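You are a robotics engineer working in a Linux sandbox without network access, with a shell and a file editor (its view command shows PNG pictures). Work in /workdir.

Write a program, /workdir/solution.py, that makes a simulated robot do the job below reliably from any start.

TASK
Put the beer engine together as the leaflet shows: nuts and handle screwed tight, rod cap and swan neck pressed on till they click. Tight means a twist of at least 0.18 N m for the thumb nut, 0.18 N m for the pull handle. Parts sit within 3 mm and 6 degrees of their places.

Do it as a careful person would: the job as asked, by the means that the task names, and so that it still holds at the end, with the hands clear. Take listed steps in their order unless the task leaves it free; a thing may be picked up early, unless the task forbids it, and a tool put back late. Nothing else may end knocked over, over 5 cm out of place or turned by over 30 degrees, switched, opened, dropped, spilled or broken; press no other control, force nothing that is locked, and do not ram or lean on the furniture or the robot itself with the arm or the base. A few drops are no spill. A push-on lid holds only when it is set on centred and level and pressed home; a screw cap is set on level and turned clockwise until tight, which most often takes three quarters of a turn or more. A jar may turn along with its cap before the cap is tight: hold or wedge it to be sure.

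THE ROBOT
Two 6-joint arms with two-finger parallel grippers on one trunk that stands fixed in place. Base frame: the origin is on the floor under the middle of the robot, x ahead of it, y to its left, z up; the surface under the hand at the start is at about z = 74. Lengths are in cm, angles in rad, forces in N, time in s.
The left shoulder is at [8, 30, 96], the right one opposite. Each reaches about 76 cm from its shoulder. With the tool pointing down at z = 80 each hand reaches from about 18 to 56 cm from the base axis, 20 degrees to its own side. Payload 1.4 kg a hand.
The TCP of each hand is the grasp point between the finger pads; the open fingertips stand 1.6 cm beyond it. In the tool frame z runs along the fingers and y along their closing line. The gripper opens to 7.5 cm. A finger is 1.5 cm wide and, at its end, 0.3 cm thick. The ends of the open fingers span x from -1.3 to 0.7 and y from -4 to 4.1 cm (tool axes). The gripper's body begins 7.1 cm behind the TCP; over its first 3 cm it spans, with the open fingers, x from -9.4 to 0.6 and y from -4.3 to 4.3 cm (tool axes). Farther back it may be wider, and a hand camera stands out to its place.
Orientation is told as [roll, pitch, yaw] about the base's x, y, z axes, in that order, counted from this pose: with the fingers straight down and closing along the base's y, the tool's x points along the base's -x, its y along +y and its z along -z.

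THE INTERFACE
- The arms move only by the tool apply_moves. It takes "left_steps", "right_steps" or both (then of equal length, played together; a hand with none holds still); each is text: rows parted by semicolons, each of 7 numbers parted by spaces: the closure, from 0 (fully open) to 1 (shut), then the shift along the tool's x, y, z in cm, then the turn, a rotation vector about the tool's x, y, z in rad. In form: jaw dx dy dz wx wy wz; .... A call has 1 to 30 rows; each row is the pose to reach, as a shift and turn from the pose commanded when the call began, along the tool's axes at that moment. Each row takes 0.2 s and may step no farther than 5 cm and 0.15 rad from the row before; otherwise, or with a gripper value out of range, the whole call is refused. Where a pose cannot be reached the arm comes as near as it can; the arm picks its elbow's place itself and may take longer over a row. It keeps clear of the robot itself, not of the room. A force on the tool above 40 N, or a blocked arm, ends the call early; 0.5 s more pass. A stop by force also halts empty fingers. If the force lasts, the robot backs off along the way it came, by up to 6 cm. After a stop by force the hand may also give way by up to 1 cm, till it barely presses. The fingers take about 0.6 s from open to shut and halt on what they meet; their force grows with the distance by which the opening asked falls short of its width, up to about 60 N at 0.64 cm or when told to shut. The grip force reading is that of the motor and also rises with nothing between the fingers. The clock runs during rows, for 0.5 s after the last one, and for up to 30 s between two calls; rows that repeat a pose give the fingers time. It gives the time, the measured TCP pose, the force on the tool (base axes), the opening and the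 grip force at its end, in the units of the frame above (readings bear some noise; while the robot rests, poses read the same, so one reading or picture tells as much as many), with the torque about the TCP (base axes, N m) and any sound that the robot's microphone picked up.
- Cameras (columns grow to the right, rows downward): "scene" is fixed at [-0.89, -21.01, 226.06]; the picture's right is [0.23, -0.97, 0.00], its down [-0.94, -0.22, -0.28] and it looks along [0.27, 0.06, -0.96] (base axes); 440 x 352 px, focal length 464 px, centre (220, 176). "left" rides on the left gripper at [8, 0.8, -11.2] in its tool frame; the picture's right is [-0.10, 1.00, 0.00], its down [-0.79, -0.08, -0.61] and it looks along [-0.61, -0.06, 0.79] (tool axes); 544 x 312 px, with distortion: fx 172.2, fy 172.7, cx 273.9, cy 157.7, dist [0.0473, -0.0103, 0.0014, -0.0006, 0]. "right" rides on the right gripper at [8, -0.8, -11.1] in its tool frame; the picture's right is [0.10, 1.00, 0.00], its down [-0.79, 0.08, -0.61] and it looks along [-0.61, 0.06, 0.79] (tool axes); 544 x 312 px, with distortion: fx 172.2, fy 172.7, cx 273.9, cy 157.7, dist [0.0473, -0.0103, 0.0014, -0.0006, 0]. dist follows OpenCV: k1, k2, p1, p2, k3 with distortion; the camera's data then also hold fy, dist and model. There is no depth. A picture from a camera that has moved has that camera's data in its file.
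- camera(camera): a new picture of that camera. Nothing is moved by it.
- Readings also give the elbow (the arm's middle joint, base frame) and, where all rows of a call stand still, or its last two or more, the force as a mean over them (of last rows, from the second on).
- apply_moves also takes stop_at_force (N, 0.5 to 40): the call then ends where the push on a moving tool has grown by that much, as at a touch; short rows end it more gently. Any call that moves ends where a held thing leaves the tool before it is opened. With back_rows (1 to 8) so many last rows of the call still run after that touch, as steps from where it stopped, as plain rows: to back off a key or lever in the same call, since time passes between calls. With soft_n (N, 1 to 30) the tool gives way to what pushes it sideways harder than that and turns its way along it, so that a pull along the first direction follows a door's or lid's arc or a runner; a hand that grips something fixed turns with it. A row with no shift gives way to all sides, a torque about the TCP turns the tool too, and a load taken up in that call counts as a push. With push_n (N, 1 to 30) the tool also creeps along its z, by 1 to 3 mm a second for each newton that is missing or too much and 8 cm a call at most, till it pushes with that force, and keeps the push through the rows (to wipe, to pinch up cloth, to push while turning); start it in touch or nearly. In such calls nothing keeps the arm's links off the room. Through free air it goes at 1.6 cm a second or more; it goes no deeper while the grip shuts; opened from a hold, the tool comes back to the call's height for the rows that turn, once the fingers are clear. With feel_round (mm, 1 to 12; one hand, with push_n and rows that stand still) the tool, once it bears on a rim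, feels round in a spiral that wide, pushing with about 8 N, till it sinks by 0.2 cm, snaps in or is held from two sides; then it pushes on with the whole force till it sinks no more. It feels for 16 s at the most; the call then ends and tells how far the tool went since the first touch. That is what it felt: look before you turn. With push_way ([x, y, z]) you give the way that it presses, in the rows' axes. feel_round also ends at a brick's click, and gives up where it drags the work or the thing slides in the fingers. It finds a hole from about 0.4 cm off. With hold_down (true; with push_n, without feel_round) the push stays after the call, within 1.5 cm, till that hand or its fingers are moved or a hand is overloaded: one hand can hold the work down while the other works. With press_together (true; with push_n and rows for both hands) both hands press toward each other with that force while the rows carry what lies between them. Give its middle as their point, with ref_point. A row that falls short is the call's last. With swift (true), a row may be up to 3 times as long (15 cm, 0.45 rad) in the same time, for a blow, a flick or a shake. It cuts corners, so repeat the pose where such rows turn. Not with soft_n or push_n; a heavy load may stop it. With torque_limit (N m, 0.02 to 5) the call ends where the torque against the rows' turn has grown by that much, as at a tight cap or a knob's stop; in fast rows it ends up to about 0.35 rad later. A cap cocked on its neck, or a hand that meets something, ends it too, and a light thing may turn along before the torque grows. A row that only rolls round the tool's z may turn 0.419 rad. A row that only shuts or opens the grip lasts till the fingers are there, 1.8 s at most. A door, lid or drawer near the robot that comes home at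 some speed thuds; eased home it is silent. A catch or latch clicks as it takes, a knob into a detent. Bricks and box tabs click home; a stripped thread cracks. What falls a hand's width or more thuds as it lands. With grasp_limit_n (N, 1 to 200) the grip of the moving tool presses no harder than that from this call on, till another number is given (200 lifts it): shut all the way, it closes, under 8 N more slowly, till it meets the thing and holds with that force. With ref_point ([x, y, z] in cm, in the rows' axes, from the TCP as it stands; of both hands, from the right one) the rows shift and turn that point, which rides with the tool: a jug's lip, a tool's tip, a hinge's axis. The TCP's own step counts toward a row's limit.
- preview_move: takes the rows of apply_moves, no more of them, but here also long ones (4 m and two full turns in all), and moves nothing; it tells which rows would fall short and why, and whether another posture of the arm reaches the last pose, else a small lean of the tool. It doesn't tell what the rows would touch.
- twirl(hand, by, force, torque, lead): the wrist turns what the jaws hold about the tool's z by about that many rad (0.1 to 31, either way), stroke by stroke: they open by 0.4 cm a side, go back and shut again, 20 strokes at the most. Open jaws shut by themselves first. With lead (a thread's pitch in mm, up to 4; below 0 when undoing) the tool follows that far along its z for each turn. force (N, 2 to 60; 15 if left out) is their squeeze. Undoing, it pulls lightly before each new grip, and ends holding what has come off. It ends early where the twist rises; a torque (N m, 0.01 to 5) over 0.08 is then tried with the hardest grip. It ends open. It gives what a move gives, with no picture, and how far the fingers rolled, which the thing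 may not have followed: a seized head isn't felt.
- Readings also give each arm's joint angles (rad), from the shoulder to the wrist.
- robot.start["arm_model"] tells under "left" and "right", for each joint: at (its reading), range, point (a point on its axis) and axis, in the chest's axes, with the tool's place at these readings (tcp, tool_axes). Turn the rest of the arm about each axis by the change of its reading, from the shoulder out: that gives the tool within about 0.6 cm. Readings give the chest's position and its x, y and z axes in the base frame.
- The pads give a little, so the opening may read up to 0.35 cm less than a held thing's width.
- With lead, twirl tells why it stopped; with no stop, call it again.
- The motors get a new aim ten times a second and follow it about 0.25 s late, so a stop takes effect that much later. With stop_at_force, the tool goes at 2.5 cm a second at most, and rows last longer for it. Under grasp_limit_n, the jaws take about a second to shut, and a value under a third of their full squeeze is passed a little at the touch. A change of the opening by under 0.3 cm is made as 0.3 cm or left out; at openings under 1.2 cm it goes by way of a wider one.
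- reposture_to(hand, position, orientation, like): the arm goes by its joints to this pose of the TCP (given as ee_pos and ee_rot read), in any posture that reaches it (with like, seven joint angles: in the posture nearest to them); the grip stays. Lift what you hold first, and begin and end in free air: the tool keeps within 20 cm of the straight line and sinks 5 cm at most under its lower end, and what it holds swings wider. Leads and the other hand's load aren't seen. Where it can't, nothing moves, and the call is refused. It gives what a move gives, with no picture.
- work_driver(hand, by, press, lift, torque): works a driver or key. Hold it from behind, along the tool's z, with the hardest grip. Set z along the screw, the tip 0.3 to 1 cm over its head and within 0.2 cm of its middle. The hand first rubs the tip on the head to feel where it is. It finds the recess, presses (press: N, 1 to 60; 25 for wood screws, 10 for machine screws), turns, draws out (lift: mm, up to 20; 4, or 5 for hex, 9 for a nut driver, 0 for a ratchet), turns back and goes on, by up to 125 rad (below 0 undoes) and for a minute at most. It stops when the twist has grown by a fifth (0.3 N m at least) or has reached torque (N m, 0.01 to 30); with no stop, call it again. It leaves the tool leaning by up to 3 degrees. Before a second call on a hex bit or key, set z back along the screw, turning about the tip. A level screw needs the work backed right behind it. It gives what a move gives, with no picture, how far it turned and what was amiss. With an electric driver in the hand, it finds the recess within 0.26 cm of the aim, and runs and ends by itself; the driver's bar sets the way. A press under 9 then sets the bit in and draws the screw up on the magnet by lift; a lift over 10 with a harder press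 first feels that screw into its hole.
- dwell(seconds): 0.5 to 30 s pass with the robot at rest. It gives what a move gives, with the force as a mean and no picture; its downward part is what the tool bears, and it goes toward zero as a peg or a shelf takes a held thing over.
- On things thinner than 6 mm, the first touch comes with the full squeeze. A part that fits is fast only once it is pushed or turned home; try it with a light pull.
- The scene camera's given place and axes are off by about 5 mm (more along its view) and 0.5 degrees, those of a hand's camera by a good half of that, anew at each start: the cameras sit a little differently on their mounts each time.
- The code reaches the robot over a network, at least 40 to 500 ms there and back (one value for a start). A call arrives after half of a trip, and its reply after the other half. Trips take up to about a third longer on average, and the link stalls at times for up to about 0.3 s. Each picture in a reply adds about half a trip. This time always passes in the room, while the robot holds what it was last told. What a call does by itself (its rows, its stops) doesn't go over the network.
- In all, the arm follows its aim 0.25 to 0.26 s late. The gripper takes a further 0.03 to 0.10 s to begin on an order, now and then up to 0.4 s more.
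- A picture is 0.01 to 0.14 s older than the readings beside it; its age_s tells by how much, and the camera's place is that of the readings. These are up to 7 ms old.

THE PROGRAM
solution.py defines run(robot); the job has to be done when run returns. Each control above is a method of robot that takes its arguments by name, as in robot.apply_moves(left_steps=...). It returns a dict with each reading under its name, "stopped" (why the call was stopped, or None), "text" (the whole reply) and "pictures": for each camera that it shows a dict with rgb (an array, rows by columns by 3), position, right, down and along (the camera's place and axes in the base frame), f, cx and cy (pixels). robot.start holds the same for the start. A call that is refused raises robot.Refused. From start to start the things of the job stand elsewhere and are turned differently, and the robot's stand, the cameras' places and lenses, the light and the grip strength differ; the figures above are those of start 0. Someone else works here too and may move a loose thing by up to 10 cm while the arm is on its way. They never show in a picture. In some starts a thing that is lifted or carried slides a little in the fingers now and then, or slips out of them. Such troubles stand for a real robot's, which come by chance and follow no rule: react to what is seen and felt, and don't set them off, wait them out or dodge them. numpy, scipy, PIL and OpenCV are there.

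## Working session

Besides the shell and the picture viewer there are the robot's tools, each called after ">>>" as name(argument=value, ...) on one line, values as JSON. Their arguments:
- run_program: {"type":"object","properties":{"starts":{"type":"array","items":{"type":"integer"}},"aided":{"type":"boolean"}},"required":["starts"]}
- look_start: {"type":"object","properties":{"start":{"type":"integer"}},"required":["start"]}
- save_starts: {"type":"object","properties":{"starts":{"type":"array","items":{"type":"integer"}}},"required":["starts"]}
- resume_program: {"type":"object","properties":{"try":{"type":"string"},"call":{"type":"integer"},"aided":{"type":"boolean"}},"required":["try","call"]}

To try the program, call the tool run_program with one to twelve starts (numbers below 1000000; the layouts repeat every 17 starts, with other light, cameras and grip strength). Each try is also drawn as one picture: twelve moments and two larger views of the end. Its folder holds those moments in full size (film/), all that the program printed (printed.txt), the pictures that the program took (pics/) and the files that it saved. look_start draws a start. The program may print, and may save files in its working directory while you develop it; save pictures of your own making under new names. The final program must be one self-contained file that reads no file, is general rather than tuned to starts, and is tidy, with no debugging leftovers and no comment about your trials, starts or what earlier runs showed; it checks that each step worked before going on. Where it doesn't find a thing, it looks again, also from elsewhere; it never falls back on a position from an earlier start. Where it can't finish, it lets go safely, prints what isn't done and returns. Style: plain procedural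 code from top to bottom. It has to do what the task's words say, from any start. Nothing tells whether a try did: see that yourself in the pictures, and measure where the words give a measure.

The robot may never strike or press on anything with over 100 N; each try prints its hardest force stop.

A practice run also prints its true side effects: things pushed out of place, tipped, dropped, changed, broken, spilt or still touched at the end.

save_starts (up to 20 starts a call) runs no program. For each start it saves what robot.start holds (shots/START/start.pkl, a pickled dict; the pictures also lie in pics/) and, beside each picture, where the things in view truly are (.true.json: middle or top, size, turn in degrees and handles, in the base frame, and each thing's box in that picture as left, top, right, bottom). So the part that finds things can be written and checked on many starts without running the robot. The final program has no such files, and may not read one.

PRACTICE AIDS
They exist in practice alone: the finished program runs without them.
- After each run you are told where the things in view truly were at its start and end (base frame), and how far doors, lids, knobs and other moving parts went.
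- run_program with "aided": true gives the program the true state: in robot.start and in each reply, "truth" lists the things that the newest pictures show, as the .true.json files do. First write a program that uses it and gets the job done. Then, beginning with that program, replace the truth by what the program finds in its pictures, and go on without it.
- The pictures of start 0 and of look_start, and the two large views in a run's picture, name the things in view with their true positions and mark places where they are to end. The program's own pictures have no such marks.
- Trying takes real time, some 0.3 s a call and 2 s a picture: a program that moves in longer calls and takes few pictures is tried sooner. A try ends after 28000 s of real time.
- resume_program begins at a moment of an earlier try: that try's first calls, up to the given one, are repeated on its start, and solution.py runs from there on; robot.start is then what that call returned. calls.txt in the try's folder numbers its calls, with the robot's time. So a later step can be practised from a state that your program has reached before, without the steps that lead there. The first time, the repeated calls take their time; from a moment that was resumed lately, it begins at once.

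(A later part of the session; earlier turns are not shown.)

```bash
cd /workdir && ls -la . src dev tmp | head -100
```

```text
.:
total 48
drwxr-xr-x  9 agent agent 4096 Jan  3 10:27 .
drwxr-xr-x 22 root  root  4096 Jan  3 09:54 ..
drwxr-xr-x  2 agent agent 4096 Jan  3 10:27 dev
drwxr-xr-x  2 agent agent 4096 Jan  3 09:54 pics
drwxr-xr-x  9 agent agent 4096 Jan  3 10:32 runs
drwxr-xr-x 19 agent agent 4096 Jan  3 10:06 shots
-rw-r--r--  1 agent agent 5827 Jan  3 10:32 solution.py
drwxr-xr-x  2 agent agent 4096 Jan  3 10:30 src
drwxr-xr-x  3 agent agent 4096 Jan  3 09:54 start0
drwxr-xr-x  2 agent agent 4096 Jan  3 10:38 tmp

dev:
total 40
drwxr-xr-x 2 agent agent 4096 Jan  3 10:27 .
drwxr-xr-x 9 agent agent 4096 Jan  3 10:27 ..
-rw-r--r-- 1 agent agent 5433 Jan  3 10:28 cal.py
-rw-r--r-- 1 agent agent 1822 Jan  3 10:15 crude.py
-rw-r--r-- 1 agent agent 1392 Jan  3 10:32 e1.py
-rw-r--r-- 1 agent agent 1707 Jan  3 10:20 explib.py
-rw-r--r-- 1 agent agent  906 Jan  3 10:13 kin.py
-rw-r--r-- 1 agent agent 1747 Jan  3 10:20 ld.py
-rw-r--r-- 1 agent agent  942 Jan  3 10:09 v.py

src:
total 36
drwxr-xr-x 2 agent agent 4096 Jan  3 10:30 .
drwxr-xr-x 9 agent agent 4096 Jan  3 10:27 ..
-rw-r--r-- 1 agent agent 2449 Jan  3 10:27 00_head.py
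-rw-r--r-- 1 agent agent 6718 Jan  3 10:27 10_shapes.py
-rw-r--r-- 1 agent agent 1867 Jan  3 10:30 20_arm.py
-rw-r--r-- 1 agent agent 8387 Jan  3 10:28 30_vision.py

tmp:
total 35508
drwxr-xr-x 2 agent agent    4096 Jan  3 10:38 .
drwxr-xr-x 9 agent agent    4096 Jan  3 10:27 ..
-rw-r--r-- 1 agent agent 2855355 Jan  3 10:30 a.png
-rw-r--r-- 1 agent agent    1223 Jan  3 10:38 arm.pkl
-rw-r--r-- 1 agent agent    1750 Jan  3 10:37 arm.py
-rw-r--r-- 1 agent agent  838049 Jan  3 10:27 b.png
-rw-r--r-- 1 agent agent    2409 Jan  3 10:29 base.py
-rw-r--r-- 1 agent agent   30904 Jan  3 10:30 basefit.pkl
-rw-r--r-- 1 agent agent     983 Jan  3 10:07 basepos.py
-rw-r--r-- 1 agent agent    1448 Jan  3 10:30 err.py
-rw-r--r-- 1 agent agent    1487 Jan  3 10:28 fing.py
-rw-r--r-- 1 agent agent     831 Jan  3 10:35 hyst.py
-rw-r--r-- 1 agent agent    2014 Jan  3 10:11 leaf.py
-rw-r--r-- 1 agent agent 2840973 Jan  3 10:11 leaflet.png
-rw-r--r-- 1 agent agent 2125723 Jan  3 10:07 m1.png
-rw-r--r-- 1 agent agent 1787553 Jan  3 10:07 m2.png
-rw-r--r-- 1 agent agent     721 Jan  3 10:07 mos.py
-rw-r--r-- 1 agent agent 1566523 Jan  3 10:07 scene0.png
-rw-r--r-- 1 agent agent 1468614 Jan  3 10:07 scene1.png
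-rw-r--r-- 1 agent agent 1402948 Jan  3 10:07 scene10.png
-rw-r--r-- 1 agent agent 1701159 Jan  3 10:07 scene11.png
-rw-r--r-- 1 agent agent 1527974 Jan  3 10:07 scene12.png
-rw-r--r-- 1 agent agent 1553013 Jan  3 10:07 scene13.png
-rw-r--r-- 1 agent agent 1366598 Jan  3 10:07 scene14.png
-rw-r--r-- 1 agent agent 1443642 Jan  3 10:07 scene15.png
-rw-r--r-- 1 agent agent 1385797 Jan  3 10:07 scene16.png
-rw-r--r-- 1 agent agent 1505365 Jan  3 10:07 scene2.png
-rw-r--r-- 1 agent agent 1662059 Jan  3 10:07 scene3.png
-rw-r--r-- 1 agent agent 1515272 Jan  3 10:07 scene4.png
-rw-r--r-- 1 agent agent 1633773 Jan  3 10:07 scene5.png
-rw-r--r-- 1 agent agent 1510697 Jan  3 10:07 scene6.png
-rw-r--r-- 1 agent agent 1496362 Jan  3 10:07 scene7.png
-rw-r--r-- 1 agent agent 1477563 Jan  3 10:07 scene8.png
-rw-r--r-- 1 agent agent 1571993 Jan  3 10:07 scene9.png
-rw-r--r-- 1 agent agent     551 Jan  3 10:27 t.py
```

```bash
cd /workdir && cat src/*.py
```

```text
"""Assembles the beer engine of the leaflet with two arms and their hand cameras.

Lengths are in cm, poses are 4 x 4 matrices, and "the engine frame" has its origin on the
table under the boss, x toward the post and y away from the name plate.
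"""
from types import SimpleNamespace

import cv2
import numpy as np
from scipy.spatial.transform import Rotation

TABLE = 74.0
DEG = np.pi / 180
EX, EY, EZ = np.eye(3)


# ---------------------------------------------------------------- poses

def turn(vector):
    """Rotation matrices of one or many rotation vectors."""
    return Rotation.from_rotvec(vector).as_matrix()


def pose(place=(0, 0, 0), axes=np.eye(3)):
    """One or many poses from places and rotation matrices."""
    place, axes = np.asarray(place, float), np.asarray(axes, float)
    out = np.zeros(np.broadcast_shapes(place.shape[:-1], axes.shape[:-2]) + (4, 4))
    out[..., :3, :3], out[..., :3, 3], out[..., 3, 3] = axes, place, 1
    return out


def shift(x=0.0, y=0.0, z=0.0):
    return pose((x, y, z))


def spin(axis, angle):
    """One or many poses that only turn about an axis through the origin."""
    return pose(axes=turn(np.multiply.outer(angle, axis)))


def inverse(T):
    axes = np.swapaxes(T[..., :3, :3], -1, -2)
    return pose(-(axes @ T[..., :3, 3:])[..., 0], axes)


def carry(T, points):
    """Points (n x 3) taken through one or many poses."""
    return np.asarray(points) @ np.swapaxes(T[..., :3, :3], -1, -2) + T[..., None, :3, 3]


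def twist(step):
    """The pose of a shift and a rotation vector, given as six numbers."""
    step = np.asarray(step, float)
    return pose(step[..., :3], turn(step[..., 3:]))


def untwist(T):
    return np.concatenate([T[..., :3, 3], Rotation.from_matrix(T[..., :3, :3]).as_rotvec()], -1)


def between(A, B, share):
    """Poses on the straight way from A to B."""
    return A @ twist(np.multiply.outer(share, untwist(inverse(A) @ B)))


def unit(v):
    return v / (np.linalg.norm(v, axis=-1, keepdims=True) + 1e-12)


def length(v):
    return np.linalg.norm(v, axis=-1)


def upright_to(direction):
    """The shortest rotation that takes z to the direction."""
    axis = np.cross(EZ, unit(direction))
    angle = np.arctan2(length(axis), unit(direction)[2])
    return turn(angle * (unit(axis) if length(axis) > 1e-9 else EX))


def heading(T):
    return np.arctan2(T[1, 0], T[0, 0])


def wrap(angle):
    return (angle + np.pi) % (2 * np.pi) - np.pi


# ---------------------------------------------------------------- solids

def box(x0, x1, y0, y1, z0, z1, colour, at=np.eye(4)):
    low, high = np.array([x0, y0, z0], float), np.array([x1, y1, z1], float)
    return [SimpleNamespace(round=False, T=at @ pose((low + high) / 2), size=abs(high - low) / 2, bore=0,
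                            colour=colour, rims=(1, 1))]


def disc(radius, z0, z1, colour, at=np.eye(4), bore=0, top=None, rims=(1, 1)):
    """A cylinder, tube or cone along the z of the frame; rims tells which ends show an edge."""
    return [SimpleNamespace(round=True, T=at @ shift(z=(z0 + z1) / 2), bore=bore, colour=colour, rims=rims,
                            size=np.array([radius, radius if top is None else top, (z1 - z0) / 2]))]


def lathe(profile, colour):
    """A smooth body of revolution through (radius, z) pairs."""
    return [solid for (r0, z0), (r1, z1) in zip(profile, profile[1:])
            for solid in disc(r0, z0, z1, colour, top=r1, rims=(0, 0))]


def pipe(points, radius, colour):
    points = np.array(points, float)
    return [solid for a, b in zip(points, points[1:])
            for solid in disc(radius, 0, length(b - a), colour, pose(a, upright_to(b - a)), rims=(0, 0))]


def circle(radius, at, stretch=1.0):
    """The edge of a hole or of an oval, as places and tangents."""
    a = stations(2 * np.pi * radius, 12) * 2 * np.pi
    places = radius * np.stack([np.cos(a), stretch * np.sin(a), 0 * a], 1)
    tangents = unit(np.stack([-np.sin(a), stretch * np.cos(a), 0 * a], 1))
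    return np.hstack([carry(at, places), tangents @ at[:3, :3].T])


def line(a, b):
    a, b = np.array(a, float), np.array(b, float)
    places = a + np.outer(stations(length(b - a), 1), b - a)
    return np.hstack([places, np.tile(unit(b - a), (len(places), 1))])


def stations(span, least):
    """Evenly spread shares of a span, a few millimetres apart."""
    n = max(least, int(round(span / (0.2 + span / 70))))
    return (np.arange(n) + 0.5) / n


def solid_edges(s):
    if s.round:
        return [circle(r, s.T @ shift(z=side * s.size[2]))
                for side, outer, shown in zip((-1, 1), s.size, s.rims) if shown for r in (outer, s.bore) if r]
    corners = np.array([(x, y, z) for x in (-1, 1) for y in (-1, 1) for z in (-1, 1)])
    world = carry(s.T, corners * s.size)
    return [line(world[i], world[j]) for i in range(8) for j in range(i) if i ^ j in (1, 2, 4)]


def solid_flanks(s):
    """Stations along the axis of a round solid: place, axis, radius and taper."""
    share = stations(2 * s.size[2], 1)
    places = carry(s.T, np.outer(2 * share - 1, EZ) * s.size[2])
    radii = s.size[0] + share * (s.size[1] - s.size[0])
    taper = (s.size[1] - s.size[0]) / (2 * s.size[2])
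    return np.column_stack([places, np.tile(s.T[:3, 2], (len(share), 1)), radii, 0 * share + taper])


def shape(solids, marks=(), unseen=()):
    """A body made of solids. Marks are further edges; unseen solids fill space but show no edge."""
    edges = [e for s in solids for e in solid_edges(s)] + list(marks)
    flanks = [solid_flanks(s) for s in solids if s.round]
    every = list(solids) + list(unseen)
    return SimpleNamespace(
        edges=np.vstack(edges + [np.zeros((0, 6))]), flanks=np.vstack(flanks + [np.zeros((0, 8))]),
        T=np.array([s.T for s in every]), size=np.array([s.size for s in every]),
        bore=np.array([s.bore for s in every], float), round=np.array([s.round for s in every]),
        colour=np.array([s.colour for s in every]))


def gather(placed):
    """The solids of several (shape, pose) pairs as one body without edges."""
    body = {k: np.concatenate([getattr(s, k) for s, _ in placed]) for k in ("size", "bore", "round", "colour")}
    return SimpleNamespace(T=np.concatenate([T @ s.T for s, T in placed]), **body)


def subset(body, keep):
    return SimpleNamespace(**{k: getattr(body, k)[keep] for k in ("T", "size", "bore", "round", "colour")})


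def distances(body, points):
    """Signed distance of each point (n x 3) from each solid, as solids x n."""
    q = np.abs((points.astype("f4") - body.T[:, None, :3, 3].astype("f4")) @ body.T[:, :3, :3].astype("f4"))
    size, is_round = body.size.astype("f4")[:, None], body.round[:, None]
    radial = np.hypot(q[..., 0], q[..., 1])
    bore = np.where(body.bore > 0, body.bore, -99).astype("f4")[:, None]
    a = np.where(is_round, radial - size[..., :2].max(-1), q[..., 0] - size[..., 0])
    b = np.where(is_round, bore - radial, q[..., 1] - size[..., 1])
    c = q[..., 2] - size[..., 2]
    outside = np.sqrt(np.maximum(a, 0) ** 2 + np.maximum(b, 0) ** 2 + np.maximum(c, 0) ** 2)
    return outside + np.minimum(np.maximum(np.maximum(a, b), c), 0)


def first_hits(body, eye, targets, swell=0.0):
    """For each solid, the share of the way from the eye at which each sight line enters it."""
    axes = body.T[:, :3, :3]
    o = ((eye - body.T[:, None, :3, 3]) @ axes).astype("f4")
    d = ((targets - eye) @ axes).astype("f4") + np.float32(1e-7)
    size, is_round = np.maximum(body.size + swell, 1e-3).astype("f4")[:, None], body.round[:, None]
    middle, half = -o / d, size / np.abs(d)
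    near, far = middle - half, middle + half
    a = d[..., 0] ** 2 + d[..., 1] ** 2
    closest = -(o[..., 0] * d[..., 0] + o[..., 1] * d[..., 1]) / a
    miss = (o[..., 0] * d[..., 1] - o[..., 1] * d[..., 0]) ** 2 / a
    outer = np.sqrt(np.maximum(size[..., :2].min(-1) ** 2 - miss, 0) / a)
    inner = np.sqrt(np.maximum(np.maximum(body.bore - swell, 0)[:, None] ** 2 * (body.bore > 0)[:, None] - miss, 0) / a)
    enter = np.maximum(np.where(is_round, closest - outer, np.maximum(near[..., 0], near[..., 1])), near[..., 2])
    leave = np.minimum(np.where(is_round, closest + outer, np.minimum(far[..., 0], far[..., 1])), far[..., 2])
    enter = np.where(np.abs(enter - closest) < inner, closest + inner, enter)
    return np.where((enter < leave) & (enter > 0), enter, np.inf)


def outline(body, eye):
    """Edge and silhouette points of a shape with their tangents, for an eye in the shape's frame."""
    centre, axis, radius, taper = np.split(body.flanks, [3, 6, 7], 1)
    view = eye - centre
    along = np.sum(view * axis, 1, keepdims=True)
    across = view - along * axis
    cos = np.clip((radius + taper * along) / (length(across)[:, None] + 1e-9), -1, 1)
    rows = [body.edges]
    for side in (-1, 1):
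        out = cos * unit(across) + side * np.sqrt(1 - cos ** 2) * np.cross(axis, unit(across))
        rows.append(np.hstack([centre + radius * out, unit(axis + taper * out)]))
    real = np.concatenate([np.ones(len(body.edges), bool), np.tile(np.abs(cos[:, 0]) < 0.97, 2)])
    rows = np.vstack(rows)
    return rows[:, :3], rows[:, 3:], real


# ---------------------------------------------------------------- the arms' kinematics

SIDE = {"left": 1, "right": -1}
UPPER, FORE, WRIST, HAND, CRANK, ELBOW = 26.4, 25.226, 7.4, 16.62, 4.4, 0.24
DOWN = np.diag([-1.0, 1, -1])


def joints(hand, T):
    """Joint angles for one or many tool poses, all counted as on the right arm; NaN out of reach."""
    x, y, z = T[..., :3, 0], T[..., :3, 1], T[..., :3, 2]
    wrist = T[..., :3, 3] - CRANK * x - HAND * z - (6, 30 * SIDE[hand], 96)
    swing = np.arctan2(wrist[..., 1], wrist[..., 0])
    outward = np.stack([np.cos(swing), np.sin(swing), 0 * swing], -1)
    dip = np.arctan2(np.sum(z * outward, -1), z[..., 2]) % (2 * np.pi)
    lean = np.arcsin(np.clip(np.sum(z * np.cross(EZ, outward), -1), -1, 1))
    far, high = length(wrist[..., :2]) - 2 - WRIST * np.sin(dip), wrist[..., 2] - WRIST * np.cos(dip)
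    cos = (far ** 2 + high ** 2 - UPPER ** 2 - FORE ** 2) / (2 * UPPER * FORE)
    bend = np.arccos(np.where(np.abs(cos) <= 1, cos, np.nan))
    lift = np.arctan2(far, high) - np.arctan2(FORE * np.sin(bend), UPPER + FORE * cos)
    below = outward * np.cos(dip)[..., None] - np.multiply.outer(np.sin(dip), EZ)
    roll = np.arctan2(-np.sum(y * below, -1), np.sum(x * below, -1))
    return np.stack([swing, lift, bend + ELBOW, dip - lift - bend - ELBOW, lean, roll], -1)


def links(hand, q):
    """The frames after each joint, and last the tool's, for one or many sets of joint angles."""
    forearm = FORE * np.array([-np.sin(ELBOW), 0, np.cos(ELBOW)])
    offsets = [(6, 30 * SIDE[hand], 96), (2, 0, 0), (0, 0, UPPER), forearm, (0, 0, WRIST), (0, 0, 0)]
    frames, T = [], np.eye(4)
    for offset, axis, angle in zip(offsets, (EZ, EY, EY, EY, -EX, EZ), np.moveaxis(q, -1, 0)):
        T = T @ pose(offset) @ spin(axis, angle)
        frames.append(T)
    return frames + [T @ shift(CRANK, 0, HAND)]


# ---------------------------------------------------------------- pictures

def prepare(picture):
    """A picture with its lens, its told pose and its colour gradients."""
    rgb = cv2.GaussianBlur(picture["rgb"].astype("f4"), (0, 0), 0.7)
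    tone = 16 * np.sqrt(rgb + 8)
    gx = cv2.Scharr(tone, -1, 1, 0, scale=1 / 32)
    gy = cv2.Scharr(tone, -1, 0, 1, scale=1 / 32)
    xx, xy, yy = (gx * gx).sum(2), (gx * gy).sum(2), (gy * gy).sum(2)
    grain = float(np.percentile(xx + yy, 35))
    slant = np.dstack([xx - yy, 2 * xy]) / (xx + yy + 8 * grain + 3)[..., None]
    axes = Rotation.from_matrix(np.stack([picture[k] for k in ("right", "down", "along")], 1)).as_matrix()
    return SimpleNamespace(
        rgb=rgb, gx=gx, gy=gy, grain=grain, slant=slant, size=np.array(rgb.shape[1::-1]),
        T=pose(picture["position"], axes), focal=np.array([picture["f"], picture.get("fy", picture["f"])]),
        centre=np.array([picture["cx"], picture["cy"]]) - 0.5, dist=np.array(picture.get("dist", np.zeros(5))))


def lens(view, local):
    """Pixels of points given in the camera's frame; points out of sight land far outside."""
    z = np.maximum(local[..., 2], 1e-3)
    x, y = local[..., 0] / z, local[..., 1] / z
    r = x * x + y * y
    k1, k2, p1, p2, k3 = view.dist
    gain = 1 + r * (k1 + r * (k2 + r * k3))
    bent = np.stack([x * gain + 2 * p1 * x * y + p2 * (r + 2 * x * x),
                     y * gain + p1 * (r + 2 * y * y) + 2 * p2 * x * y], -1)
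    return np.where((r < 3.6)[..., None], bent * view.focal + view.centre, -999)


def project(view, points):
    return lens(view, (points - view.T[:3, 3]) @ view.T[:3, :3])


def inside(view, pixels, border=2):
    return np.all((pixels >= border) & (pixels <= view.size - 1 - border), -1)


def sample(image, pixels):
    """Image values at pixels given as rows x columns x 2."""
    return cv2.remap(image, pixels.astype("f4"), None, cv2.INTER_LINEAR)


def seen_edges(view, body, T, cover=None):
    """The edge points of a shape that this view shows: index, place, pixel and normal in the picture."""
    eye = view.T[:3, 3]
    points, tangents, real = outline(body, carry(inverse(T), [eye])[0])
    points, tangents = carry(T, points), tangents @ T[:3, :3].T
    pixels = project(view, points)
    run = project(view, points + 0.02 * tangents) - pixels
    depth = length(points - eye)
    keep = np.flatnonzero(real & inside(view, pixels, 3) & (length(run) * depth > 0.006 * view.focal[0]))
    if len(keep):
        hits = first_hits(gather([(body, T)]), eye, points[keep], -0.02).min(0)
        if cover is not None:
            hits = np.minimum(hits, first_hits(cover, eye, points[keep], 0.1).min(0) + 0.25 / depth[keep])
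        keep = keep[hits > 1 - 0.03 / depth[keep]]
    return keep, points[keep], pixels[keep], unit(run[keep]) @ np.array([[0, 1], [-1, 0]])


def find_edges(view, pixels, normals, reach):
    """Looks along each normal for the picture's edge; gives its offset in pixels and a weight."""
    offsets = np.arange(-np.ceil(2 * reach) - 1, np.ceil(2 * reach) + 2) / 2
    tangents = normals @ np.array([[0, 1], [-1, 0]])
    spots = pixels[:, None] + offsets[:, None] * normals[:, None]
    gx, gy = (sum(sample(g, spots + s * tangents[:, None]) for s in (-1, 0, 1)) / 3 for g in (view.gx, view.gy))
    across = np.sum((gx * normals[:, :1, None] + gy * normals[:, 1:, None]) ** 2, 2)
    along = np.sum((gx * tangents[:, :1, None] + gy * tangents[:, 1:, None]) ** 2, 2)
    power = np.sqrt(across)
    left, middle, right = power[:, :-2], power[:, 1:-1], power[:, 2:]
    clear = (np.maximum(across - 3 * along, 0) / (across + 5 * view.grain + 3))[:, 1:-1]
    merit = clear * ((middle >= left) & (middle > right)) * middle ** 0.3 * np.exp(-(offsets[1:-1] / reach) ** 2)
    pick = np.arange(len(pixels)), merit.argmax(1)
    curve = np.minimum(left - 2 * middle + right, -1e-6)[pick]
    found = offsets[1:-1][pick[1]] + np.clip(0.25 * (left - right)[pick] / curve, -0.25, 0.25)
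    return found, clear[pick] * (merit[pick] > 0)


def pixel_slopes(view, points, pixels, frame):
    """How the pixels move with a shift and turn of the points in the frame's axes (n x 2 x 6)."""
    axes = frame[:3, :3].T
    moves = np.concatenate([np.broadcast_to(axes[:, None], (3,) + points.shape),
                            np.cross(axes[:, None], points - frame[:3, 3])])
    return np.moveaxis(project(view, points + 1e-4 * moves) - pixels, 0, -1) / 1e-4


def agreement(view, pixels, normals, blur=0.0):
    """How well the picture's edges run across the normals at these pixels, from -1 to 1 each."""
    field = cv2.GaussianBlur(view.slant, (0, 0), blur) if blur else view.slant
    doubled = np.stack([normals[..., 0] ** 2 - normals[..., 1] ** 2, 2 * normals[..., 0] * normals[..., 1]], -1)
    return np.sum(sample(field, pixels) * doubled, -1)


def refine(sights, body, T, frame, spread, start, reaches):
    """Moves a shape onto the edges of the pictures by robust least squares.

    Sights are (view, cover) pairs. The shape's pose is frame @ twist(spread @ x) @ inverse(frame) @ T,
    and x has a standard normal prior.
    """
    x, local = np.array(start, float), inverse(frame) @ T
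    slopes, weights, support = np.zeros((0, 6)), np.zeros(0), np.zeros(0)
    for reach in reaches:
        moved = frame @ twist(spread @ x)
        rows = []
        for view, cover in sights:
            _, points, pixels, normals = seen_edges(view, body, moved @ local, cover)
            if len(points):
                slope = pixel_slopes(view, points, pixels, pose(moved[:3, 3], frame[:3, :3]))
                rows.append(np.column_stack([np.einsum("ni,nij->nj", normals, slope),
                                             *find_edges(view, pixels, normals, reach)]))
        if not rows:
            break
        slopes, offsets, clear = np.split(np.vstack(rows), [6, 7], 1)
        A, offsets, clear, step = slopes @ spread, offsets[:, 0], clear[:, 0], 0 * x
        for scale in (0.7 * reach, 0.45 * reach, 0.3 * reach):
            weights = 0.6 * clear / (1 + ((offsets - A @ step) / scale) ** 2) ** 2 / max(1, reach / 2) ** 2
            step = np.linalg.solve(A.T @ (A * weights[:, None]) + np.eye(len(x)), A.T @ (weights * offsets) - x)
        support = clear * np.exp(-((offsets - A @ step) / 0.9) ** 2)
        x += step
    return SimpleNamespace(T=frame @ twist(spread @ x) @ local, x=x, count=len(support),
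                           score=support.sum() / (len(support) + 8), grip=slopes.T @ (slopes * weights[:, None]))


def fit(sights, body, T, frame, spread, tries=3):
    """Searches the prior's range for the pose that suits the pictures best and refines it."""
    spread = np.diag(spread)[:, np.array(spread) > 0] if np.ndim(spread) == 1 else spread
    n, seen = spread.shape[1], []
    for view, cover in sights:
        _, points, pixels, normals = seen_edges(view, body, T, cover)
        thin = slice(None, None, len(points) // 250 + 1)
        if len(points):
            seen.append((view, points[thin], normals[thin],
                         pixel_slopes(view, points[thin], pixels[thin], frame) @ spread))
    starts = [np.zeros(n)]
    sway = max([np.median(length(np.einsum("ni,nij->nj", normals, slope))) for _, _, normals, slope in seen] + [0])
    if sway > 0.8 and tries > 1:
        chance = np.random.default_rng(0)
        crowd = chance.normal(0, 1.2, (900, n))
        for blur, scatter in ((min(sway / 4, 3), 0.4), (min(sway / 8, 2), 0.2), (0.7, 0)):
            moves = frame @ twist(crowd @ spread.T) @ inverse(frame)
            merit = np.hstack([agreement(view, project(view, carry(moves, points)), normals, blur)
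                               for view, points, normals, _ in seen]).mean(1)
            best = crowd[np.argsort(-merit * np.exp(-0.01 * np.sum(crowd ** 2, 1)))[:60]]
            crowd = np.vstack([best, np.repeat(best, 12, 0) + chance.normal(0, scatter, (720, n))])
        for x in best:
            apart = [np.sqrt(np.mean((seen[0][3] @ (x - other)) ** 2)) for other in starts[1:]]
            if len(starts) < tries and min(apart + [9]) > 1.5:
                starts.append(x)
    found = [refine(sights, body, T, frame, spread, x, (4, 2.5, 1.6)) for x in starts]
    best = max(found, key=lambda f: f.score * np.exp(-0.01 * f.x @ f.x))
    return refine(sights, body, T, frame, spread, best.x, (1.6, 1.4))
```

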